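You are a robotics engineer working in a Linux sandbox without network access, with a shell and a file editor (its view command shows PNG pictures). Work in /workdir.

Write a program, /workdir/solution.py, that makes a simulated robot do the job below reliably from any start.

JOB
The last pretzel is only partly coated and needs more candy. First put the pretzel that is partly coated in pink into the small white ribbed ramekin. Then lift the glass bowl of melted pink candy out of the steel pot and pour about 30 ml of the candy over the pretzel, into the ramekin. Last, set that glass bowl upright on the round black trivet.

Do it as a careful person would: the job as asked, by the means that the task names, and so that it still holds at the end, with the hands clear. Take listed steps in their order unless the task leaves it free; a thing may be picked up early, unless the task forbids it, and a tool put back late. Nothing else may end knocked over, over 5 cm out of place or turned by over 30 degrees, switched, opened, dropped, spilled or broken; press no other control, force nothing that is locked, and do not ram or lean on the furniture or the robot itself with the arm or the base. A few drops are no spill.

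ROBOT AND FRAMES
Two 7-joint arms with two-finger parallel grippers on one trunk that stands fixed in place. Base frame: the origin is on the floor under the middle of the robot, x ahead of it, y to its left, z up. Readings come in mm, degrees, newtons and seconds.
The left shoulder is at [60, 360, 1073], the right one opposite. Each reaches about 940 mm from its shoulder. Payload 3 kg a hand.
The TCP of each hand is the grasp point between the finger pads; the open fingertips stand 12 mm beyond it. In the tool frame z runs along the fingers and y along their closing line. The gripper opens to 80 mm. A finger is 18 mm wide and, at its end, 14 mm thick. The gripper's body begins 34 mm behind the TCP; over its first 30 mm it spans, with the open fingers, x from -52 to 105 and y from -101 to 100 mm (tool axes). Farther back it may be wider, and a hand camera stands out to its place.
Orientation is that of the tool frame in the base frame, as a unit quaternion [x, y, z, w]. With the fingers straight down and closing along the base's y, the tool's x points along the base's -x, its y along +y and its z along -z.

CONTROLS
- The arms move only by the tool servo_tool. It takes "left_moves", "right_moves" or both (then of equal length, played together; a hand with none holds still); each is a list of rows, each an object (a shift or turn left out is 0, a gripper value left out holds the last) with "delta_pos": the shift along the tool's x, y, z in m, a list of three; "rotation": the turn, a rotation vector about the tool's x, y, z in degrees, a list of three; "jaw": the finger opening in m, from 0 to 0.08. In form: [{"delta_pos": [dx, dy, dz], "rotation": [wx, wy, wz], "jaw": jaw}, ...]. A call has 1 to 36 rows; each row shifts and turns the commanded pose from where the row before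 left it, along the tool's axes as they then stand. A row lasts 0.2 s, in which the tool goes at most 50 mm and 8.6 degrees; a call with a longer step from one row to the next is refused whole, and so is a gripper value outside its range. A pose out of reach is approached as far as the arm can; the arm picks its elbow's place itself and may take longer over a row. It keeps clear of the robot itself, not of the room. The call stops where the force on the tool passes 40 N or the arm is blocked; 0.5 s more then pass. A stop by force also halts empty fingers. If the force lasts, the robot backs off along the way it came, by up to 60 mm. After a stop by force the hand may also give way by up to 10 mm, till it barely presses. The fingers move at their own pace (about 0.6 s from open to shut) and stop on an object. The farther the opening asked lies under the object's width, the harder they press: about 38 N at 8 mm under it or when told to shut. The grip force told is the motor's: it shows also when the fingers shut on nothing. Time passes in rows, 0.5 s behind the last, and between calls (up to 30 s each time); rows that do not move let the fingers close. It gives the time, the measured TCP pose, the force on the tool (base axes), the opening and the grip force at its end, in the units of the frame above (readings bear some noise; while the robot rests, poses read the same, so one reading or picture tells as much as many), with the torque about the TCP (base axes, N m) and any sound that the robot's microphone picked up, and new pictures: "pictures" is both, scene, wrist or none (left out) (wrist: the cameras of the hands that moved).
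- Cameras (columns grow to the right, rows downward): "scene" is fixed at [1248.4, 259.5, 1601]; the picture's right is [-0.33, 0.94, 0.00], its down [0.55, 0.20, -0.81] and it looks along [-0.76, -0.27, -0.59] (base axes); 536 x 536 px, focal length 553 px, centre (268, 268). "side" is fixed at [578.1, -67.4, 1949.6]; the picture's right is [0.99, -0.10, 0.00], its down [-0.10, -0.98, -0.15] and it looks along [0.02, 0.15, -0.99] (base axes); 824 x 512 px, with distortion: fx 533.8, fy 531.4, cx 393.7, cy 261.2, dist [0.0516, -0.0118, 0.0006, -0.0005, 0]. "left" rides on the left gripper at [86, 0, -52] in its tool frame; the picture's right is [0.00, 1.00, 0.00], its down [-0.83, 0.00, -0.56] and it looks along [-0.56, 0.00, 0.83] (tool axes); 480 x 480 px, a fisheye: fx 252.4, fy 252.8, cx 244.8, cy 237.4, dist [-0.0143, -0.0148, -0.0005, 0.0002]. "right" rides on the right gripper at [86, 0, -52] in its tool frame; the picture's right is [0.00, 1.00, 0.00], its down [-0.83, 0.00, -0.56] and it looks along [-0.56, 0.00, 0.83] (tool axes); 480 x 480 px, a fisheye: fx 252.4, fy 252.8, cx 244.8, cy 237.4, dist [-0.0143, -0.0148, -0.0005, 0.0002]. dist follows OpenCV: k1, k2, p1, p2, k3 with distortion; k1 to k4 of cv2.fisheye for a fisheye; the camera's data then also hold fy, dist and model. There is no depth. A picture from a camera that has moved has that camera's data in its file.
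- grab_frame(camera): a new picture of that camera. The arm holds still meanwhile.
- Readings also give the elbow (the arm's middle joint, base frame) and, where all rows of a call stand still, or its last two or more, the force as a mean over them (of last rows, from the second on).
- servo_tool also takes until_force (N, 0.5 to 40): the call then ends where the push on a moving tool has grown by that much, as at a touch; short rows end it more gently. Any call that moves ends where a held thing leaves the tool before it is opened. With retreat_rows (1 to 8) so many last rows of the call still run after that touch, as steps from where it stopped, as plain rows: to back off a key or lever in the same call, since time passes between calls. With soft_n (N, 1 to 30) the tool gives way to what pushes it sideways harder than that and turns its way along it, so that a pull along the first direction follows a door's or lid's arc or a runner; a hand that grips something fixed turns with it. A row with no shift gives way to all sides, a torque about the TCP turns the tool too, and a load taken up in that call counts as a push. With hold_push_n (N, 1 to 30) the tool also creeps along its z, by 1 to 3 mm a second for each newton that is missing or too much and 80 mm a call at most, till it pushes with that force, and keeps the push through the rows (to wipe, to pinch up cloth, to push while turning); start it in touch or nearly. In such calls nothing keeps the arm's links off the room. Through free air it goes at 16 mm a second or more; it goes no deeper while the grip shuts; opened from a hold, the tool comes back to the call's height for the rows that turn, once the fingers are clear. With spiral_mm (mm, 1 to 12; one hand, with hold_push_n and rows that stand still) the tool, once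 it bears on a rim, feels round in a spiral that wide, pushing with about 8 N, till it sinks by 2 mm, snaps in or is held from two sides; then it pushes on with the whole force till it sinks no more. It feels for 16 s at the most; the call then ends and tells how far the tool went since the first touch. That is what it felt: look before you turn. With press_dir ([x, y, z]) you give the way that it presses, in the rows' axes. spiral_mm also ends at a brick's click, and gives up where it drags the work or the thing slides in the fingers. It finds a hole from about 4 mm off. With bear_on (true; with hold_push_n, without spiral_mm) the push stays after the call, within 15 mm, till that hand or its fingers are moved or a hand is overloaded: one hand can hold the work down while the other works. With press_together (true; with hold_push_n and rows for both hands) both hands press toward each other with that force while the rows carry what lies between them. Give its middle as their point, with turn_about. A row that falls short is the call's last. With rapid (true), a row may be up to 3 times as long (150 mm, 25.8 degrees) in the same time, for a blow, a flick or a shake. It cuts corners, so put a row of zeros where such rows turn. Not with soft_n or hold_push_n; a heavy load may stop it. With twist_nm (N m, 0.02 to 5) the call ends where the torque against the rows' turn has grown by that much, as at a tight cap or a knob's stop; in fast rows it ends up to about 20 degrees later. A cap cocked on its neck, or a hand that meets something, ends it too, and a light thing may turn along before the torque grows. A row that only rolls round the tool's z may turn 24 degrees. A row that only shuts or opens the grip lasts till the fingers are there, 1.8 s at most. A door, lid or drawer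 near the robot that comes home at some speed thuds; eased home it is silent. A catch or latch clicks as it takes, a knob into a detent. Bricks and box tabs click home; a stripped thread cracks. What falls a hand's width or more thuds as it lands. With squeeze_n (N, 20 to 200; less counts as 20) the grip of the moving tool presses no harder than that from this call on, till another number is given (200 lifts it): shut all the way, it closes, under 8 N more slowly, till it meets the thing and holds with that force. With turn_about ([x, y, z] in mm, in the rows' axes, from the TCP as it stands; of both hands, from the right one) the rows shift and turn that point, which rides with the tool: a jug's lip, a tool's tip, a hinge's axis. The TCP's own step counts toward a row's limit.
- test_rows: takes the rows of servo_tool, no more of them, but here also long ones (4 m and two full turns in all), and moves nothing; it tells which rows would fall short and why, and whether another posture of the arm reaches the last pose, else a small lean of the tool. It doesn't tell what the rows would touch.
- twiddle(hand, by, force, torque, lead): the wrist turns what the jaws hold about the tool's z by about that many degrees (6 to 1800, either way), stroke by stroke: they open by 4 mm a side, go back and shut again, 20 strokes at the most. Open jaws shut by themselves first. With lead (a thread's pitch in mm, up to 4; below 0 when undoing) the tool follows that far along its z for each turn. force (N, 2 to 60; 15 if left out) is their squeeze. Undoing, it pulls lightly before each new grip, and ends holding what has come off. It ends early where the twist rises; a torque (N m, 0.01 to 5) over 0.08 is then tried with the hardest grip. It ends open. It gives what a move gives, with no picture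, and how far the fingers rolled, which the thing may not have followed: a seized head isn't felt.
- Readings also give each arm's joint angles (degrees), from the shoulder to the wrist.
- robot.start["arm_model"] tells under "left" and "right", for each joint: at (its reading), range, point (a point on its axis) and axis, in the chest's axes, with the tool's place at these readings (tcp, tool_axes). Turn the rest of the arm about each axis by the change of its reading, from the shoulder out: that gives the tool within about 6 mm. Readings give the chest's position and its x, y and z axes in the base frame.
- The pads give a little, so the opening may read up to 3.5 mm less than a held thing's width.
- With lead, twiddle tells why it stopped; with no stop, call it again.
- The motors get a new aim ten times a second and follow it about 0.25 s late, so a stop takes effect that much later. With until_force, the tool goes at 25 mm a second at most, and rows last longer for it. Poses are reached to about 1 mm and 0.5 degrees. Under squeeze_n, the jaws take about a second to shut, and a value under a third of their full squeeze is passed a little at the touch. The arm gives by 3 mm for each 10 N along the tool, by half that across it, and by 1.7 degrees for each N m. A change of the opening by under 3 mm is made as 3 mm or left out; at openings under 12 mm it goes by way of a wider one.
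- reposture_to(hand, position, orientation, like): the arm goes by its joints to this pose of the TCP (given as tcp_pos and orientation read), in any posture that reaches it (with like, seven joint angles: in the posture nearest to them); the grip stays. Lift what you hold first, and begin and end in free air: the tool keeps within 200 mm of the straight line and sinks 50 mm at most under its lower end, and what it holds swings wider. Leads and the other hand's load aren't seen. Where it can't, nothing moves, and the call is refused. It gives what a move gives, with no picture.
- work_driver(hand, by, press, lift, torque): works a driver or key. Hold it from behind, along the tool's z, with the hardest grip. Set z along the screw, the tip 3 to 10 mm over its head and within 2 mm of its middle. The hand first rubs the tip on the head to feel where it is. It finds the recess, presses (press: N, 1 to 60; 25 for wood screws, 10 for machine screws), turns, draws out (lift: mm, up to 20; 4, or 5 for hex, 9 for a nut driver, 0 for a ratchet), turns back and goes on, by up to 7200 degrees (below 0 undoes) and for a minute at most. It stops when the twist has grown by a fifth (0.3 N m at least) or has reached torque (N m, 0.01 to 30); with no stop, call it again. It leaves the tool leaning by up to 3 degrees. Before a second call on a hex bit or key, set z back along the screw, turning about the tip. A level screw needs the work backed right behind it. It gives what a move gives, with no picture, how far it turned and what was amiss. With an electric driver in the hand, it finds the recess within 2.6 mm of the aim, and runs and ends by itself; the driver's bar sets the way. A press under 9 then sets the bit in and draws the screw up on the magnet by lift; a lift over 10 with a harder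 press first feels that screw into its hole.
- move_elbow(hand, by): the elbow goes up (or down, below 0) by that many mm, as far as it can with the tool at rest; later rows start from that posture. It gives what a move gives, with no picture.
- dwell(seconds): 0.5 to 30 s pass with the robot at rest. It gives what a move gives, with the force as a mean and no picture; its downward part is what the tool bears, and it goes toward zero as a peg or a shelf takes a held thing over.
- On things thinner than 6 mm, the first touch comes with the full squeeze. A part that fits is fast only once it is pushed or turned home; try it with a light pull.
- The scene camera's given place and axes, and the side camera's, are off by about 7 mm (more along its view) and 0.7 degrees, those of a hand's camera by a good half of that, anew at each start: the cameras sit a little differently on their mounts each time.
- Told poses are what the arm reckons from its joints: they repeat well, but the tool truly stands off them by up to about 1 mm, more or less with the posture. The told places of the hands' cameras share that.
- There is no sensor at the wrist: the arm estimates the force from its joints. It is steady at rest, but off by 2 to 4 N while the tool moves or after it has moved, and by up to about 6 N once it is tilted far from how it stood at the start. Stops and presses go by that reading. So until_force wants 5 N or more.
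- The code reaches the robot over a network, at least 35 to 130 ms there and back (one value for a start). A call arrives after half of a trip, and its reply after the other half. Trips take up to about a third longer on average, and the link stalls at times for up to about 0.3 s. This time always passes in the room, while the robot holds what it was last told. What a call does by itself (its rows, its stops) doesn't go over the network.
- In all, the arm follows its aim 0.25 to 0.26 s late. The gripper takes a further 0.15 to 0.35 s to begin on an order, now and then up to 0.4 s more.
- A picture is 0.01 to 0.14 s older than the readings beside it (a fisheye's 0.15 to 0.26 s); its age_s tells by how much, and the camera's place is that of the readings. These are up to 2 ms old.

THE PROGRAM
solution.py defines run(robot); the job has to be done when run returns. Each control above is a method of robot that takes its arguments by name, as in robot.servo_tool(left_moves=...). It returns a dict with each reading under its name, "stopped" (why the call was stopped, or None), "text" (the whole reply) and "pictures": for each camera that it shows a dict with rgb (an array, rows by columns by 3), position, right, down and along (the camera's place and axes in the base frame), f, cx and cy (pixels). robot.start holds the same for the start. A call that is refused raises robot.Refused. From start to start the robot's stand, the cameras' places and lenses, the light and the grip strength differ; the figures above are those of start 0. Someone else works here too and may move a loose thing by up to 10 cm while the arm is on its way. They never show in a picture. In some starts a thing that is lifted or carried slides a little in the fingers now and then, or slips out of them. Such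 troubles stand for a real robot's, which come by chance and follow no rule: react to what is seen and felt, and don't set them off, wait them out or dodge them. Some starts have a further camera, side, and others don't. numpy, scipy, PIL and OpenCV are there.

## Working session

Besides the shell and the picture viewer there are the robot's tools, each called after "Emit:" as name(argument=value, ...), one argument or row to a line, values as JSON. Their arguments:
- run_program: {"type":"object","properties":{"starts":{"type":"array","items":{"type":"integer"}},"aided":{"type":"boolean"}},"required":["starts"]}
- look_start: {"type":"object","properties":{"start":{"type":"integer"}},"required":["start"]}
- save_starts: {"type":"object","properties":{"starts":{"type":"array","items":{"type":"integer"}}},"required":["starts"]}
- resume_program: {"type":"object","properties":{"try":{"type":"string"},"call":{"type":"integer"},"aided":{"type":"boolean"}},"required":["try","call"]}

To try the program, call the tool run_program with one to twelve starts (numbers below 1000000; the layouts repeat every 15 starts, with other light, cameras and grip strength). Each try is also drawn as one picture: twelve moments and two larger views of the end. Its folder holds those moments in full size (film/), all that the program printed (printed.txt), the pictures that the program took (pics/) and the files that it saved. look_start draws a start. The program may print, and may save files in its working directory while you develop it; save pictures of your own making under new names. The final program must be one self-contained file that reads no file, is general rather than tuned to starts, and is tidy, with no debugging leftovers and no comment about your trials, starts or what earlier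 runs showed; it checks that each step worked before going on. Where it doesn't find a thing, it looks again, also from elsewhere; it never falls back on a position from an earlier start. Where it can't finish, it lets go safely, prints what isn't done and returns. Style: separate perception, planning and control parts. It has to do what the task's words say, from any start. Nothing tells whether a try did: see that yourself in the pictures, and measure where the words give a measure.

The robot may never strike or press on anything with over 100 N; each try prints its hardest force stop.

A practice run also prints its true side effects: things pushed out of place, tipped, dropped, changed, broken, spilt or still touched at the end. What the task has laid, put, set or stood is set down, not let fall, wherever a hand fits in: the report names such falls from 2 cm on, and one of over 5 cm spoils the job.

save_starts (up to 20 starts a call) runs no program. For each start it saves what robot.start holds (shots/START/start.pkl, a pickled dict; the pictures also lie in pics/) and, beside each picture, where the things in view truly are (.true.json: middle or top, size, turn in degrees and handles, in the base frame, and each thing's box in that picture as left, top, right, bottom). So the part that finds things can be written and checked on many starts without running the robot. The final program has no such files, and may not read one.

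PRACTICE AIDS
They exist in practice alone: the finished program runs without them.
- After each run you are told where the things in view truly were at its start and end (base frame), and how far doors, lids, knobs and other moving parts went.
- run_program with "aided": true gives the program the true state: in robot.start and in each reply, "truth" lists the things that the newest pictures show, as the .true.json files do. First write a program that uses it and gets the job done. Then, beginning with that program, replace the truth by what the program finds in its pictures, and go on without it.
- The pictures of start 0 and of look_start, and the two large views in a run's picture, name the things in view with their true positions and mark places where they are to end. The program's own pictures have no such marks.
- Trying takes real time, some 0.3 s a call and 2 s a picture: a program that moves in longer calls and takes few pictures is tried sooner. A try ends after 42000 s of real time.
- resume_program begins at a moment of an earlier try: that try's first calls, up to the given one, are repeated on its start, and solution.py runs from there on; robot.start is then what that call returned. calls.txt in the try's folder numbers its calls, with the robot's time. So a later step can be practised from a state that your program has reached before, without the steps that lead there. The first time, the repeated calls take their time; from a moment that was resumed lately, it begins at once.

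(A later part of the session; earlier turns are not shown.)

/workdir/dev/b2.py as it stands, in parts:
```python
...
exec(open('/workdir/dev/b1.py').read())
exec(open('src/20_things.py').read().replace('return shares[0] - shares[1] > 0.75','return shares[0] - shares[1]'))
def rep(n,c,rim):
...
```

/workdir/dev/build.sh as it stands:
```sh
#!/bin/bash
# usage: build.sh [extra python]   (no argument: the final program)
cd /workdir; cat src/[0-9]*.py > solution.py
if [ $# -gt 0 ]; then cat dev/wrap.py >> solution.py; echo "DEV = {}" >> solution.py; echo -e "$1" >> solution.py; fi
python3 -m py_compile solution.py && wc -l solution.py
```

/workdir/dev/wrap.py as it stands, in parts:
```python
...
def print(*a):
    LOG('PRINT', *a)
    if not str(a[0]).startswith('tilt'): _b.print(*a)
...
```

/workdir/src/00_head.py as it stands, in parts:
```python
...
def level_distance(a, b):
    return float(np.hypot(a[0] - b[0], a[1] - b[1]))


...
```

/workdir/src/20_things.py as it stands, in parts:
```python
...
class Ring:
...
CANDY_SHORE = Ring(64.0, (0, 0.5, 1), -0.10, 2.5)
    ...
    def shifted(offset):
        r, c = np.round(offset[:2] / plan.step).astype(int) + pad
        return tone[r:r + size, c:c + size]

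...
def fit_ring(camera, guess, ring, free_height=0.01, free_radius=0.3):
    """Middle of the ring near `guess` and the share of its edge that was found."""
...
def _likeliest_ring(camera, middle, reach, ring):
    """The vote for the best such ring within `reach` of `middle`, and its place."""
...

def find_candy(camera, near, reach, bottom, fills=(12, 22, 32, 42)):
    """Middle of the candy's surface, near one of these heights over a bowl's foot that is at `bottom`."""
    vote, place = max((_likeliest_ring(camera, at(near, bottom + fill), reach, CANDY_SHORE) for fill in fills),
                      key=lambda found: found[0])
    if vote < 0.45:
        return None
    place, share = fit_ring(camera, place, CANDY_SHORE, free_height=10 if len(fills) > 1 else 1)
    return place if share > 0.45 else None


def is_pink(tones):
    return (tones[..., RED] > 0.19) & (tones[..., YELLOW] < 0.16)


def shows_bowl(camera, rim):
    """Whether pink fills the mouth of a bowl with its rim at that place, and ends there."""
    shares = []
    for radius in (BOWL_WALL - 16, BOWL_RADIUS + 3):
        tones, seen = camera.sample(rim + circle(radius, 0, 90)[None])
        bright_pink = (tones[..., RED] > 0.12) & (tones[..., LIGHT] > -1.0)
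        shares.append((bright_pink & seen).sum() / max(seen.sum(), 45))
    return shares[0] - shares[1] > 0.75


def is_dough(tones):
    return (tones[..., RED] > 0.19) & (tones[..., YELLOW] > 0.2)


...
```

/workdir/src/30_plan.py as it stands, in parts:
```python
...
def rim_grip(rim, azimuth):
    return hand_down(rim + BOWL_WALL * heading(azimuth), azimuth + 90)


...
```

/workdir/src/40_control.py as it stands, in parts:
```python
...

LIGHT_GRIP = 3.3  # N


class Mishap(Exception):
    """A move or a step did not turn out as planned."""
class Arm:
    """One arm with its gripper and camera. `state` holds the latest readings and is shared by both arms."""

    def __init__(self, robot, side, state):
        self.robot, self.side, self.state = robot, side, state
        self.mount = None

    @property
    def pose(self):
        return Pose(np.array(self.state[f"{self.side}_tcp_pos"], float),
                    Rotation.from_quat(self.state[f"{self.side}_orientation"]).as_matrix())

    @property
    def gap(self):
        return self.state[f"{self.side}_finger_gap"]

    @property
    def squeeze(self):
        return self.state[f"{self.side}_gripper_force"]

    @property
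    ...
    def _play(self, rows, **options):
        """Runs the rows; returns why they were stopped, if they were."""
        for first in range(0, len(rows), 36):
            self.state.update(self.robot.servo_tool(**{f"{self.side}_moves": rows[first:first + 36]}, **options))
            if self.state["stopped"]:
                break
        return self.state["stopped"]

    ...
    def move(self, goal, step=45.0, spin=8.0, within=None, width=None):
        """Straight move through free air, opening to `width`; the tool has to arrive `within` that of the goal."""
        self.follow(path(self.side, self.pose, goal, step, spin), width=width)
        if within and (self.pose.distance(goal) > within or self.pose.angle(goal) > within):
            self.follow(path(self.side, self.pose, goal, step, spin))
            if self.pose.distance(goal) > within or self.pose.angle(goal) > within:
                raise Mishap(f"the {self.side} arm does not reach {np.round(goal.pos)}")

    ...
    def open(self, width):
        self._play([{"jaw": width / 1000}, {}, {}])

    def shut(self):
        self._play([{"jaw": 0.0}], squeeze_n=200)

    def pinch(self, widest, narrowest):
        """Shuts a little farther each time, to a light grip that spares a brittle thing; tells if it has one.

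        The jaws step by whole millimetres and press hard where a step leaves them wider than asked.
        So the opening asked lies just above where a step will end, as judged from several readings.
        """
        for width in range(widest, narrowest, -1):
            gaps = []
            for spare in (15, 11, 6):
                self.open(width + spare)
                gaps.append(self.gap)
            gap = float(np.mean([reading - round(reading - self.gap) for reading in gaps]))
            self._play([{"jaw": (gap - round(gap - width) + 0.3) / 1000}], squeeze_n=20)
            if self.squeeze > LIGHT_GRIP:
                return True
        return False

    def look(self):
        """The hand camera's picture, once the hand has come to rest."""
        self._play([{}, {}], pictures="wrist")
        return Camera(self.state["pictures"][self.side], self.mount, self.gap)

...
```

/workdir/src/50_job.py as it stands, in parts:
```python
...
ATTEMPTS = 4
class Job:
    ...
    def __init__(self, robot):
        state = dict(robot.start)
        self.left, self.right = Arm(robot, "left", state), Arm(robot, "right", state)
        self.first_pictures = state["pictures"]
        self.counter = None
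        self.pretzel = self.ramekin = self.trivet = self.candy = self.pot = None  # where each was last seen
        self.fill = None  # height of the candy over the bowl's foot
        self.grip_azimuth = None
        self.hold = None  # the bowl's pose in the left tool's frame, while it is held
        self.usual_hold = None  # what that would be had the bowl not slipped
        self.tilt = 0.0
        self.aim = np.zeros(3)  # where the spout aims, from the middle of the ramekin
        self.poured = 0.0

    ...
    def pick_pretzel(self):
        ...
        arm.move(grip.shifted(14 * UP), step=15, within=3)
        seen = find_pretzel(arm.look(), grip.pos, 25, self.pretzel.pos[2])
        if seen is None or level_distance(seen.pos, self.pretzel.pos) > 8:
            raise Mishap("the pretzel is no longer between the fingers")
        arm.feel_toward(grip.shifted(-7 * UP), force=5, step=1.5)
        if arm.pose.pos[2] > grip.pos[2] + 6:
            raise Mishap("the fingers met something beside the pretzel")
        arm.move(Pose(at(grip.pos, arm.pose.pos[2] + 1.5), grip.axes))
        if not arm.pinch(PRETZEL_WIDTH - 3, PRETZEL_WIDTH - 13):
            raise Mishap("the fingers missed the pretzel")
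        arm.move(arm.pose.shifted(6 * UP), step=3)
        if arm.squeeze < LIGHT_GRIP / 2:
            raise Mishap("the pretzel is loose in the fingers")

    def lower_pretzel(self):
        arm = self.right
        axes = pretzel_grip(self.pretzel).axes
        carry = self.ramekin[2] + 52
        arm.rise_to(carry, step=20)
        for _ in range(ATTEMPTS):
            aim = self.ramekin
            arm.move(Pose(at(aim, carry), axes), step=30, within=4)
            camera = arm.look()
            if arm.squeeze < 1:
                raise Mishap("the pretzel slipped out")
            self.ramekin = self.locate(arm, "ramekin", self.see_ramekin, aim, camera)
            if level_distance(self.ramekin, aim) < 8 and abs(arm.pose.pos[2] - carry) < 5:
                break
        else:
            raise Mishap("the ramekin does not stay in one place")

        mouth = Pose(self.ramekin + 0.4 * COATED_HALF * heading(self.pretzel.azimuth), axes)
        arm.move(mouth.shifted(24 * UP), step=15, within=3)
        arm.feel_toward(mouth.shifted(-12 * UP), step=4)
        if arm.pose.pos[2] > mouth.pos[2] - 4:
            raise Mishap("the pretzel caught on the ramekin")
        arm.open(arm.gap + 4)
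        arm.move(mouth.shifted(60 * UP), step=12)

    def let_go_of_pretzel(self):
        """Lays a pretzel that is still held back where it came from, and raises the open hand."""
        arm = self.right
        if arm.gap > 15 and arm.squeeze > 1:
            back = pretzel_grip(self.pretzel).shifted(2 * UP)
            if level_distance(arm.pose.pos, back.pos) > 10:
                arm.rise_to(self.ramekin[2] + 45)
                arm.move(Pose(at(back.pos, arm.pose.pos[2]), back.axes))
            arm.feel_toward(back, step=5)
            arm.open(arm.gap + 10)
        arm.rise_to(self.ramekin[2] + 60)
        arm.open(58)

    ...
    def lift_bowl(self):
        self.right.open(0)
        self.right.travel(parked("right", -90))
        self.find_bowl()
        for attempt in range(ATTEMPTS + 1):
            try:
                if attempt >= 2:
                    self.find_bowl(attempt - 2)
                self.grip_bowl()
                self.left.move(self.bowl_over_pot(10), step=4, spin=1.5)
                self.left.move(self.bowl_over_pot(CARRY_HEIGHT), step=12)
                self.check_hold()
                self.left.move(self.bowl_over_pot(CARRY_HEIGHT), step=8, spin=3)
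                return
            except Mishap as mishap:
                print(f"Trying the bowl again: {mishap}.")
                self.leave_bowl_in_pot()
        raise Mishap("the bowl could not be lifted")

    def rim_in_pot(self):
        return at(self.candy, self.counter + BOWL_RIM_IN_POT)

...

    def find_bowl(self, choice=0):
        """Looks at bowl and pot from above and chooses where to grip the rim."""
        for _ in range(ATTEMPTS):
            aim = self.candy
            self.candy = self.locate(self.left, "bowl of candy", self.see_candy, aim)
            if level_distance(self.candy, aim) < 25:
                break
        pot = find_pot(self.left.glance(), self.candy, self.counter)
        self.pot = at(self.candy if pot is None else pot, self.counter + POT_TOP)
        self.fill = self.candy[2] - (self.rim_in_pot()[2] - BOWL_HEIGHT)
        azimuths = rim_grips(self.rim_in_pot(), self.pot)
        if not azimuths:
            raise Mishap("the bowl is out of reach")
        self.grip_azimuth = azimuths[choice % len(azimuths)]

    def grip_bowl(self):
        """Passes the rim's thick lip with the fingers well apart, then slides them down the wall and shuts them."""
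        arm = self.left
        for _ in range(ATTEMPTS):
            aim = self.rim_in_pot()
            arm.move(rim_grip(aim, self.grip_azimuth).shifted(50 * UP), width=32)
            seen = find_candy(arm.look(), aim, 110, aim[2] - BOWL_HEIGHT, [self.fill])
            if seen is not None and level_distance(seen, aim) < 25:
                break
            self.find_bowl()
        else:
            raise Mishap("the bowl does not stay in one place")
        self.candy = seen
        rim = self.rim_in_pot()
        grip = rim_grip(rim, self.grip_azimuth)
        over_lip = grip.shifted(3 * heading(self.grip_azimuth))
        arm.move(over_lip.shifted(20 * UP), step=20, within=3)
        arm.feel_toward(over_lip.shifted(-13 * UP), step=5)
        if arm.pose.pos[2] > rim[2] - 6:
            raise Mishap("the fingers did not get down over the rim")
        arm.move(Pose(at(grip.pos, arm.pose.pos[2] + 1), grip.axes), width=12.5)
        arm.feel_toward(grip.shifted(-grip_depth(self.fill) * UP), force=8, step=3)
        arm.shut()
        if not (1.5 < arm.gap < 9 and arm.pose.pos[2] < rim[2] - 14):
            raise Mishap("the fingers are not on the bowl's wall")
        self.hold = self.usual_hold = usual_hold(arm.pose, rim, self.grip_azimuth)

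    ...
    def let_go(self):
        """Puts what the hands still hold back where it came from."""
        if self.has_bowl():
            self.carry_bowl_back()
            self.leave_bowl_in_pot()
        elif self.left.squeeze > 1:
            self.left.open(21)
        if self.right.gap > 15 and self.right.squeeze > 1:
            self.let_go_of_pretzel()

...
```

Emit:
resume_program(
  try="042_start104",
  call=23,
)

```text
start 104: the program ran to its end; ended at 326 s after 180 calls; force stops 0; side effects: dipped broken; dipped is still touched; picture: runs/046_start104/film.png
truly, at the start (base frame, mm): pink dipped pretzel middle [610.0, -209.0, 937.0], turned -90.0 degrees; ramekin middle [700.0, -60.0, 938.0], turned -90.0 degrees; glass dipping bowl middle [640.0, 277.0, 1038.0], turned -90.0 degrees; trivet middle [610.0, -210.0, 924.0], turned -90.0 degrees; parchment box lid middle [833.0, -237.0, 956.0], turned to -0.0 degrees (shut 0.0, open 150.0); steamer insert middle [649.0, 280.0, 1025.0], turned -79.0 degrees; parchment paper box middle [833.0, -237.0, 935.0], turned -143.0 degrees; small glass bowl middle [618.0, 105.0, 934.0], turned -90.0 degrees; dial middle [870.0, -430.0, 963.0], turned to 0.0 degrees (shut 0.0, open 355.0); steel pot middle [648.0, 280.0, 988.0], turned -80.0 degrees; ribbed spoon middle [631.0, 20.0, 923.0], turned -6.0 degrees; kitchen timer middle [870.0, -430.0, 932.0], turned -105.0 degrees; kitchen scale middle [635.0, -565.0, 924.0], turned -90.0 degrees; parchment sheet middle [691.0, 26.0, 917.0], its own corners [[539.0, 300.0, 915.0], [546.0, -271.0, 926.0], [840.0, -192.0, 946.0], [844.0, 300.0, 915.0]], 99% lying open
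truly, at the end (base frame, mm): pink dipped pretzel middle [609.0, -210.0, 937.0], turned -88.0 degrees; ramekin middle [700.0, -60.0, 938.0], turned -90.0 degrees; glass dipping bowl middle [640.0, 277.0, 1038.0], turned -90.0 degrees; trivet middle [610.0, -210.0, 924.0], turned -90.0 degrees; steamer insert middle [649.0, 280.0, 1025.0], turned -79.0 degrees; ribbed spoon middle [631.0, 20.0, 923.0], turned -6.0 degrees; parchment box lid middle [833.0, -237.0, 956.0], turned to -0.0 degrees (shut 0.0, open 150.0); parchment paper box middle [833.0, -237.0, 935.0], turned -143.0 degrees; parchment sheet middle [691.0, 26.0, 918.0], its own corners [[539.0, 300.0, 915.0], [546.0, -271.0, 926.0], [838.0, -188.0, 952.0], [844.0, 300.0, 915.0]], 99% lying open; steel pot middle [648.0, 280.0, 988.0], turned -80.0 degrees; small glass bowl middle [618.0, 105.0, 934.0], turned -90.0 degrees; kitchen towel middle [689.0, 395.0, 917.0], its own corners [[523.0, 566.0, 917.0], [569.0, 198.0, 917.0], [853.0, 224.0, 917.0], [815.0, 588.0, 917.0]], 100% lying open; kitchen timer middle [870.0, -430.0, 932.0], turned -105.0 degrees; dial middle [870.0, -430.0, 963.0], turned to 0.0 degrees (shut 0.0, open 355.0); kitchen scale middle [635.0, -565.0, 924.0], turned -90.0 degrees; spoon rest middle [920.0, 0.0, 929.0], turned 0.0 degrees
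truly, parts that move: parchment box lid turns from 0 (shut) to 150 (open) degrees: -0 at the start, -0 to -0 on the way, -0 at the end; dial turns from 0 (shut) to 355 (open) degrees: 0 at the start, 0 to 0 on the way, 0 at the end
B 38.0>29.3/27(1.7)0 37.4>31.0/6(1.9)6 36.8>28.7/30(2.0)29 36.5>30.2/5(2.0)6 37.1>32.2/0(2.1)0 36.2>28.1/31(2.4)30 36.0>29.9/6(1.9)6 35.7>27.8/31(2.2)32 36.0>29.6/6(2.3)6 35.7>29.6/7(2.4)6 35.4>30.7/1(2.2)1 34.8>27.5/32(1.2)32 35.4>29.3/6(2.4)6 35.1>27.5/32(1.9)33 35.4>29.3/6(2.0)6 35.1>27.5/32(2.3)32 35.4>29.3/7(2.0)6 35.1>27.5/32(2.1)32 35.4>29.3/6(2.1)6 35.1>27.5/32(2.4)32 35.4>29.3/6(2.1)6 35.1>27.5/32(2.4)32 35.4>29.3/6(2.1)6 35.1>27.5/32(2.3)32 35.4>29.3/6(2.4)6 35.1>29.0/6(1.9)7 35.1>27.5/32(2.0)32 35.4>29.3/6(2.1)6 35.1>27.5/32(2.1)32 35.4>29.3/6(2.3)6
A 35.1>27.5/32(1.2)32 35.4>29.3/6(1.4)6 35.1>27.5/32(1.3)32 35.4>29.3/6(1.4)6 35.1>29.0/6(0.9)6 35.1>29.0/7(1.4)6 35.1>27.5/32(1.2)32 35.4>29.3/6(1.1)6 35.1>27.8/33(1.0)32 35.4>29.3/6(1.0)6 35.1>27.5/32(0.9)32 35.4>29.3/6(1.4)6 35.1>27.5/32(1.3)32 35.4>29.3/6(1.3)6 35.1>27.5/32(1.0)32 35.4>29.3/6(1.3)6 35.1>27.5/32(1.3)31 35.4>29.3/6(0.9)6 35.1>27.5/32(1.4)32 35.4>29.3/6(1.0)6 35.1>27.5/31(1.1)32 35.4>29.3/6(1.2)6 35.1>27.5/32(1.4)32 35.4>29.3/6(1.3)6 35.1>27.5/32(1.2)32 35.4>29.3/6(0.9)6 35.1>27.5/32(1.3)32 35.4>29.3/6(1.2)6 35.1>27.5/33(0.9)32 35.4>29.3/6(1.4)6
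```

```bash
cd /workdir && cat > solution.py <<'E'
def run(robot):
    def call(rows,**k):
        r=robot.servo_tool(right_moves=rows,**k); return r['right_finger_gap'],r['right_gripper_force']
    def go(w,n=2,**k): return call([{"jaw":w/1000}]+[{}]*n,**k)
    e={"delta_pos":[0,0,0.0001]}; f={"delta_pos":[0,0,-0.0001]}
    for rep in range(36):
        w=35+(0,0,1,-1)[rep%4]; out=[]; F=0
        for attempt in range(5):
            g,_=go(w+4)
            for i in range(2):
                g0=g; g,F=go(g-2.1)
                if F>2.5: break
            out.append('%.1f>%.1f/%.1f'%(g0,g,F)); w=g
            if F>2.5: break
        print(*out,'%.1f'%call([f,e])[1],'|',end=' ',flush=True)
    go(50)
E
```

```text
(no output)
```

Emit:
resume_program(
  try="042_start104",
  call=23,
)

```text
start 104: the program ran to its end; ended at 306 s after 208 calls; force stops 0; side effects: none; picture: runs/047_start104/film.png
truly, at the start (base frame, mm): pink dipped pretzel middle [610.0, -209.0, 937.0], turned -90.0 degrees; ramekin middle [700.0, -60.0, 938.0], turned -90.0 degrees; glass dipping bowl middle [640.0, 277.0, 1038.0], turned -90.0 degrees; trivet middle [610.0, -210.0, 924.0], turned -90.0 degrees; parchment box lid middle [833.0, -237.0, 956.0], turned to -0.0 degrees (shut 0.0, open 150.0); steamer insert middle [649.0, 280.0, 1025.0], turned -79.0 degrees; parchment paper box middle [833.0, -237.0, 935.0], turned -143.0 degrees; small glass bowl middle [618.0, 105.0, 934.0], turned -90.0 degrees; dial middle [870.0, -430.0, 963.0], turned to 0.0 degrees (shut 0.0, open 355.0); steel pot middle [648.0, 280.0, 988.0], turned -80.0 degrees; ribbed spoon middle [631.0, 20.0, 923.0], turned -6.0 degrees; kitchen timer middle [870.0, -430.0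, 932.0], turned -105.0 degrees; kitchen scale middle [635.0, -565.0, 924.0], turned -90.0 degrees; parchment sheet middle [691.0, 26.0, 917.0], its own corners [[539.0, 300.0, 915.0], [546.0, -271.0, 926.0], [840.0, -192.0, 946.0], [844.0, 300.0, 915.0]], 99% lying open
truly, at the end (base frame, mm): pink dipped pretzel middle [608.0, -210.0, 937.0], turned -93.0 degrees; ramekin middle [700.0, -60.0, 938.0], turned -90.0 degrees; glass dipping bowl middle [640.0, 277.0, 1038.0], turned -90.0 degrees; trivet middle [610.0, -210.0, 924.0], turned -90.0 degrees; steamer insert middle [649.0, 280.0, 1025.0], turned -79.0 degrees; ribbed spoon middle [631.0, 20.0, 923.0], turned -6.0 degrees; parchment box lid middle [833.0, -237.0, 956.0], turned to -0.0 degrees (shut 0.0, open 150.0); parchment paper box middle [833.0, -237.0, 935.0], turned -143.0 degrees; parchment sheet middle [691.0, 26.0, 918.0], its own corners [[539.0, 300.0, 915.0], [546.0, -271.0, 926.0], [838.0, -188.0, 953.0], [844.0, 300.0, 915.0]], 99% lying open; steel pot middle [648.0, 280.0, 988.0], turned -80.0 degrees; small glass bowl middle [618.0, 105.0, 934.0], turned -90.0 degrees; kitchen towel middle [689.0, 395.0, 917.0], its own corners [[523.0, 566.0, 917.0], [569.0, 198.0, 917.0], [853.0, 224.0, 917.0], [815.0, 588.0, 917.0]], 100% lying open; kitchen timer middle [870.0, -430.0, 932.0], turned -105.0 degrees; dial middle [870.0, -430.0, 963.0], turned to 0.0 degrees (shut 0.0, open 355.0); kitchen scale middle [635.0, -565.0, 924.0], turned -90.0 degrees; spoon rest middle [920.0, 0.0, 929.0], turned 0.0 degrees
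truly, parts that move: parchment box lid turns from 0 (shut) to 150 (open) degrees: -0 at the start, -0 to -0 on the way, -0 at the end; dial turns from 0 (shut) to 355 (open) degrees: 0 at the start, 0 to 0 on the way, 0 at the end
36.0>33.6/2.8 3.2 | 35.7>33.6/3.5 3.8 | 36.5>33.9/1.6 35.1>33.3/4.6 4.8 | 35.4>33.3/4.2 4.5 | 36.2>33.9/2.0 34.8>33.1/5.2 5.2 | 36.2>33.9/2.9 2.6 | 36.8>34.2/1.1 35.1>33.3/4.9 4.2 | 35.4>33.3/4.3 4.5 | 36.5>33.9/2.0 34.8>33.1/5.2 5.2 | 36.2>33.9/2.8 2.2 | 36.8>34.2/1.3 35.1>33.3/4.5 4.6 | 35.4>33.3/4.6 4.3 | 36.2>33.9/2.5 34.8>33.1/5.1 5.1 | 36.0>33.9/2.5 34.8>33.1/5.6 5.2 | 37.1>34.2/0.6 35.4>33.3/4.1 4.1 | 35.4>33.3/4.0 4.0 | 36.2>33.9/2.3 34.8>33.1/4.7 4.5 | 36.0>33.6/2.2 34.8>33.1/5.6 5.3 | 37.1>34.2/1.3 35.4>33.3/4.5 4.1 | 35.4>33.3/4.3 4.2 | 36.2>33.9/1.9 34.8>33.1/4.8 4.8 | 36.0>33.6/2.4 34.8>33.1/5.3 5.3 | 37.1>34.2/0.8 35.4>33.3/4.1 4.4 | 35.4>33.3/3.5 4.2 | 36.2>33.9/3.0 2.3 | 35.7>33.6/3.0 3.7 | 36.5>33.9/1.7 35.1>33.1/4.4 5.1 | 35.1>33.1/4.4 4.5 | 36.2>33.6/2.0 34.8>33.1/5.3 5.0 | 36.0>33.6/2.1 34.5>33.1/5.3 5.7 | 37.1>34.2/1.1 35.1>33.1/3.9 4.2 | 35.1>33.1/3.9 4.5 | 36.2>33.6/2.3 34.8>33.1/5.0 4.9 | 36.0>33.6/2.4 34.5>32.8/5.4 5.4 | 36.8>34.2/0.7 35.1>33.1/4.0 4.1 | 35.1>33.1/4.1 3.3 |
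```

Emit:
resume_program(
  try="032_start39",
  call=24,
)

```text
start 39: the program ran to its end; ended at 285 s after 181 calls; force stops 0; side effects: none; picture: runs/048_start39/film.png
truly, at the start (base frame, mm): pink dipped pretzel middle [660.0, -209.0, 937.0], turned -90.0 degrees; ramekin middle [750.0, -60.0, 938.0], turned -90.0 degrees; glass dipping bowl middle [690.0, 277.0, 1038.0], turned -90.0 degrees; trivet middle [660.0, -210.0, 924.0], turned -90.0 degrees; steamer insert middle [699.0, 280.0, 1025.0], turned -79.0 degrees; steel pot middle [698.0, 280.0, 988.0], turned -80.0 degrees; small glass bowl middle [668.0, 105.0, 934.0], turned -90.0 degrees; kitchen towel middle [739.0, 395.0, 917.0], its own corners [[573.0, 566.0, 917.0], [619.0, 198.0, 917.0], [903.0, 224.0, 917.0], [865.0, 588.0, 917.0]], 100% lying open; ribbed spoon middle [681.0, 20.0, 923.0], turned -6.0 degrees; parchment sheet middle [741.0, 26.0, 918.0], its own corners [[589.0, 300.0, 915.0], [596.0, -271.0, 926.0], [889.0, -189.0, 951.0], [894.0, 300.0, 915.0]], 99% lying open
truly, at the end (base frame, mm): pink dipped pretzel middle [658.0, -210.0, 937.0], turned -92.0 degrees; ramekin middle [750.0, -60.0, 938.0], turned -90.0 degrees; glass dipping bowl middle [690.0, 277.0, 1038.0], turned -90.0 degrees; trivet middle [660.0, -210.0, 924.0], turned -90.0 degrees; steamer insert middle [699.0, 280.0, 1025.0], turned -79.0 degrees; ribbed spoon middle [681.0, 20.0, 923.0], turned -6.0 degrees; parchment box lid middle [883.0, -237.0, 956.0], turned to -0.0 degrees (shut 0.0, open 150.0); parchment paper box middle [883.0, -237.0, 935.0], turned -143.0 degrees; parchment sheet middle [741.0, 26.0, 918.0], its own corners [[589.0, 300.0, 915.0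], [596.0, -271.0, 926.0], [888.0, -188.0, 952.0], [894.0, 300.0, 915.0]], 99% lying open; steel pot middle [698.0, 280.0, 988.0], turned -80.0 degrees; small glass bowl middle [668.0, 105.0, 934.0], turned -90.0 degrees; kitchen timer middle [920.0, -430.0, 932.0], turned -105.0 degrees; kitchen towel middle [739.0, 395.0, 917.0], its own corners [[573.0, 566.0, 917.0], [619.0, 198.0, 917.0], [903.0, 224.0, 917.0], [865.0, 588.0, 917.0]], 100% lying open; dial middle [920.0, -430.0, 963.0], turned to 0.0 degrees (shut 0.0, open 355.0); kitchen scale middle [685.0, -565.0, 924.0], turned -90.0 degrees; spoon rest middle [970.0, 0.0, 929.0], turned 0.0 degrees
truly, parts that move: parchment box lid turns from 0 (shut) to 150 (open) degrees: -0 at the start, -0 to -0 on the way, -0 at the end; dial turns from 0 (shut) to 355 (open) degrees: 0 at the start, 0 to 0 on the way, 0 at the end
37.0>34.4/0.8 35.5>33.7/3.3 3.8 | 35.5>33.7/2.8 3.5 | 36.6>34.0/2.0 35.1>33.3/4.0 4.0 | 35.5>33.7/3.5 3.3 | 35.5>33.7/2.9 3.4 | 35.5>33.7/2.8 3.0 | 36.6>34.0/1.3 35.1>33.3/4.1 3.7 | 35.5>33.7/3.0 3.4 | 35.5>33.7/3.4 3.7 | 35.5>33.7/3.2 3.1 | 36.6>34.0/1.7 35.1>33.3/3.3 3.7 | 35.5>33.7/3.3 3.6 | 35.5>33.7/3.2 3.2 | 35.5>33.7/2.6 3.6 | 36.6>34.0/1.6 35.1>33.3/3.6 4.3 | 35.5>33.7/3.2 3.6 | 35.5>33.7/3.1 3.3 | 35.5>33.7/2.9 3.6 | 36.6>34.0/1.5 35.1>33.3/3.7 4.2 | 35.5>33.7/3.9 3.7 | 35.5>33.7/3.4 3.4 | 35.5>33.7/3.3 3.2 | 36.6>34.0/1.3 35.1>33.3/4.0 4.1 | 35.5>33.7/3.1 3.5 | 35.5>33.7/3.6 2.9 | 35.5>33.7/3.1 3.2 | 36.6>34.0/1.1 35.1>33.3/3.3 4.4 | 35.1>33.7/3.9 3.4 | 36.6>34.0/1.7 35.1>33.3/3.9 4.4 | 36.3>34.0/1.9 34.8>33.3/3.9 4.7 | 37.4>34.4/0.8 35.5>33.7/2.8 3.6 | 35.5>33.7/3.8 3.1 | 35.5>33.7/3.2 4.0 | 35.5>33.7/3.0 3.9 | 36.6>34.0/1.5 35.1>33.3/4.2 4.1 | 35.1>33.3/3.3 3.4 |
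```

```bash
cd /workdir && python3 - <<'E'
import re
def sub(f,a,b):
    s=open(f).read(); assert s.count(a)==1,(f,a,s.count(a)); open(f,'w').write(s.replace(a,b))
s=open('src/20_things.py').read()
i=s.index('def shows_bowl'); j=s.index('def is_dough'); open('src/20_things.py','w').write(s[:i]+s[j:])
f='src/40_control.py'
sub(f,'LIGHT_GRIP = 3.3  # N\n','LIGHT_GRIP = 2.5  # N\nJAW_NUDGE = 2.1  # a change of the opening that the jaws make as their least step, 3 mm\n')
s=open(f).read(); i=s.index('    def pinch'); j=s.index('    def look')
open(f,'w').write(s[:i]+'''    def pinch(self, width):
        """Shuts on a brittle thing of about that width till the grip is just firm; tells whether it is.

        The jaws press hard if they are told to shut while they touch, or to shut far. So they take
        only their least step, and back off between tries.
        """
        gap = width + 4
        for _ in range(9):
            self.open(gap + 4)
            for _ in range(2):
                self.open(self.gap - JAW_NUDGE)
                if self.squeeze > LIGHT_GRIP:
                    return True
            gap = self.gap
        return False

'''+s[j:])
sub(f,'''    @property
    def time(self):''','''    @property
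    def is_pinching(self):
        return self.gap > 15 and self.squeeze > LIGHT_GRIP / 3

    @property
    def time(self):''')
sub(f,'self._play([{"jaw": 0.0}], squeeze_n=200)','self._play([{"jaw": 0.0}], squeeze_n=200)')
f='src/50_job.py'
sub(f,'arm.pinch(PRETZEL_WIDTH - 3, PRETZEL_WIDTH - 13)','arm.pinch(PRETZEL_WIDTH)')
sub(f,'if arm.squeeze < LIGHT_GRIP / 2:','if not arm.is_pinching:')
sub(f,'            if arm.squeeze < 1:\n','            if not arm.is_pinching:\n')
sub(f,'if arm.gap > 15 and arm.squeeze > 1:','if arm.is_pinching:')
sub(f,'if self.right.gap > 15 and self.right.squeeze > 1:','if self.right.is_pinching:')
sub(f,'''                if attempt >= 2:
                    self.find_bowl(attempt - 2)
                self.grip_bowl()
''','''                if attempt >= 2:
                    self.grip_choice = attempt - 2
                    self.find_bowl()
                self.hover_over_rim()
                self.grip_bowl()
''')
sub(f,'def find_bowl(self, choice=0):','def find_bowl(self):')
sub(f,'azimuths[choice % len(azimuths)]','azimuths[self.grip_choice % len(azimuths)]')
sub(f,'        self.grip_azimuth = None\n','        self.grip_choice, self.grip_azimuth = 0, None  # which of the places on the bowl\'s rim is gripped\n')
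s=open(f).read(); i=s.index('    def grip_bowl'); j=s.index('        rim = self.rim_in_pot()\n        grip = rim_grip')
open(f,'w').write(s[:i]+'''    def hover_over_rim(self):
        """Brings the hand over the rim, and looks from above again unless the bowl shows where it was."""
        seen_twice = False
        for _ in range(ATTEMPTS):
            aim = self.candy
            self.left.move(rim_grip(self.rim_in_pot(), self.grip_azimuth).shifted(50 * UP), width=32)
            seen, share = fit_ring(self.left.look(), aim, CANDY_SHORE)
            if share > 0.4:
                self.candy = seen
            if share > 0.4 or seen_twice:
                return
            self.find_bowl()
            seen_twice = level_distance(self.candy, aim) < 3
        raise Mishap("the bowl does not stay in one place")

    def grip_bowl(self):
        """Passes the rim's thick lip with the fingers well apart, then slides them down the wall and shuts them."""
        arm = self.left
'''+s[j:])
E
cat dev/wrap.py | head -120; dev/build.sh "DEV['weigh']=1"
```

```text
# ---------------- development wrapper (not part of the final program) ----------------
import pickle as _pk, builtins as _b, sys as _sys, traceback as _tb
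_log = open('log.txt', 'w')
def LOG(*a):
    _log.write(' '.join(str(x) for x in a) + '\n'); _log.flush()
def print(*a):
    LOG('PRINT', *a)
    if not str(a[0]).startswith('tilt'): _b.print(*a)
_count = [0]; _job = [None]
class _Spy:
    def __init__(s, robot): s.r = robot; s.start = robot.start; s.Refused = robot.Refused; s.n = 0; s.last = dict(robot.start)
    def __getattr__(s, name):
        f = getattr(s.r, name)
        def call(**kw):
            r = f(**kw); s.n += 1; s.last.update(r)
            who = [fr.name for fr in _tb.extract_stack()[:-1] if fr.name not in ('_play', 'follow', 'call')][-2:]
            sides = [h for h in ('left', 'right') if h + '_moves' in kw]
            for h in sides:
                p = Pose(np.array(r[h + '_tcp_pos']), Rotation.from_quat(r[h + '_orientation']).as_matrix())
                yaw, lean = yaw_and_lean(h, p.axes)
                LOG(s.n, '/'.join(who), h[0], len(kw[h + '_moves']), 't%.1f' % r['time_s'], p.pos.tolist(), 'yaw %.1f' % yaw, np.round(lean[:2], 1).tolist(), 'F', r[h + '_wrist_force'], 'gap', r[h + '_finger_gap'], r[h + '_gripper_force'], 'spare %.0f' % spare_reach(h, p), r['stopped'] or '')
            for c, p in r.get('pictures', {}).items():
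                j = _job[0]
                extra = dict(truth=r.get('truth'), t=s.last['time_s'], who=who, gap=s.last[c + '_finger_gap'], mount=getattr(j, c).mount if j else None, counter=j.counter,
                             left=(s.last['left_tcp_pos'], s.last['left_orientation']), hold=None if j.hold is None else (j.usual_hold.pos, j.usual_hold.axes), held=None if j.hold is None else (j.hold.pos, j.hold.axes), aim=j.aim, ramekin=j.ramekin, tilt=j.tilt, trivet=j.trivet, job=dict(fill=j.fill, candy=j.candy, pot=j.pot, grip_azimuth=j.grip_azimuth))
                _pk.dump(dict(p, **extra), open('k_%03d_%s.pkl' % (s.n, c), 'wb'))
                T = {t['name']: t for t in r.get('truth') or []}
                LOG(s.n, '/'.join(who), 'PIC', c, *['%s %s y%s t%s' % (n[:5], T[n]['centre'], T[n]['yaw'], T[n]['tilt']) for n in ('pink dipped pretzel', 'ramekin', 'glass dipping bowl', 'trivet') if n in T])
            return r
        return call
_init = Job.__init__
def _init2(self, robot):
    _init(self, robot); _job[0] = self
Job.__init__ = _init2
def WEIGH(job):
    R = job.right; Q = DOWN; R.open(22)
    R.rise_to(1130); R.travel(view_from_above('right', at(job.ramekin, 945), 215)); k = job.see_ramekin(R.look(), job.ramekin, 60)
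    if k is None: k = job.ramekin
    scale = np.array([_x0[0] + 25, -565])
    g = np.array([k[0], k[1] + 42, 953.])
    R.rise_to(1130); R.travel(Pose(g + [0, 0, 160], Q)); R.move(Pose(g + [0, 0, 30], Q)); R.move(Pose(g, Q), step=8)
    R.shut(); R.move(Pose(g + [0, 0, 130], Q), step=15)
    h = np.array([scale[0] + 15, scale[1] + 42, 953. + 19])
    R.move(Pose(h + [0, 0, 111], Q), step=25); R.move(Pose(h + [0, 0, 30], Q), step=25); R.feel_toward(Pose(h - [0, 0, 3], Q), force=8, step=4); R.open(22); R.move(Pose(h + [0, 0, 90], Q))
    c = np.array([scale[0] - 60, scale[1], 933.])
    R.move(view_pose(c + [-60, 0, 150], c, heading(0.), 10)); cam = R.look()
    from PIL import Image
    Image.fromarray(cam.rgb).save('scale.png')
_upd = Flow.update
def _upd2(self, seconds, tilted, seen):
    _upd(self, seconds, tilted, seen); j = _job[0]
    LOG('POUR t %.1f tilt %.2f raw %.1f ml %.1f rate %.2f aim %s' % (j.left.time, j.tilt, seen, self.ml, self.rate, np.round(j.aim[:2], 1).tolist()))
Flow.update = _upd2
def DRY():
    def dry(self, pour):
        self.tilt = READY_TILT
        self.tilt_bowl(pour, 30, 1.5); self.check_hold(); self.gauge(self.right.glance())
        self.tilt_bowl(pour, 39, 1.5); self.left.robot.dwell(seconds=DEV.get('wait', 1))
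        self.check_hold(); self.right.glance(); self.tilt_bowl(pour, 10, 2.5)
    Job.pour_in_turns = dry
_x0 = [0]
_sv = Job.survey
def _sv2(self):
    _sv(self); _x0[0] = 560 + 50 * round((self.trivet[0] - 560) / 50)
    if 'targets' in DEV:
        globals()['TARGET_ML'] = DEV['targets'][int(self.counter * 1e6) % len(DEV['targets'])]; LOG('TARGET', TARGET_ML)
Job.survey = _sv2
_run = run
def run(robot):
    spy = _Spy(robot)
    try:
        _run(spy)
        j = _job[0]; LOG('JOB', j.counter, j.left.mount, j.right.mount, j.fill, j.candy, j.ramekin, j.trivet)
        if DEV.get('weigh'): WEIGH(j)
    except Exception:
        _b.print(_tb.format_exc()[-900:])
1419 solution.py
```

```bash
cd /workdir && python3 - <<'E'
def sub(f,a,b):
    s=open(f).read(); assert s.count(a)==1,(f,a,s.count(a)); open(f,'w').write(s.replace(a,b))
f='src/20_things.py'
s=open(f).read(); i=s.index('def find_candy'); j=s.index('def is_pink')
open(f,'w').write(s[:i]+'''def find_candy(camera, near, reach, foot):
    """Middle of the candy's surface, however full the bowl is; `foot` is the height that the bowl stands at."""
    vote, place = max((_likeliest_ring(camera, at(near, foot + fill), reach, CANDY_SHORE) for fill in (12, 22, 32, 42)),
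                      key=lambda found: found[0])
    if vote < 0.45:
        return None
    place, share = fit_ring(camera, place, CANDY_SHORE, free_height=10)
    return place if share > 0.45 else None


'''+s[j:])
E
dev/build.sh "DEV['weigh']=1"
```

```text
1419 solution.py
```

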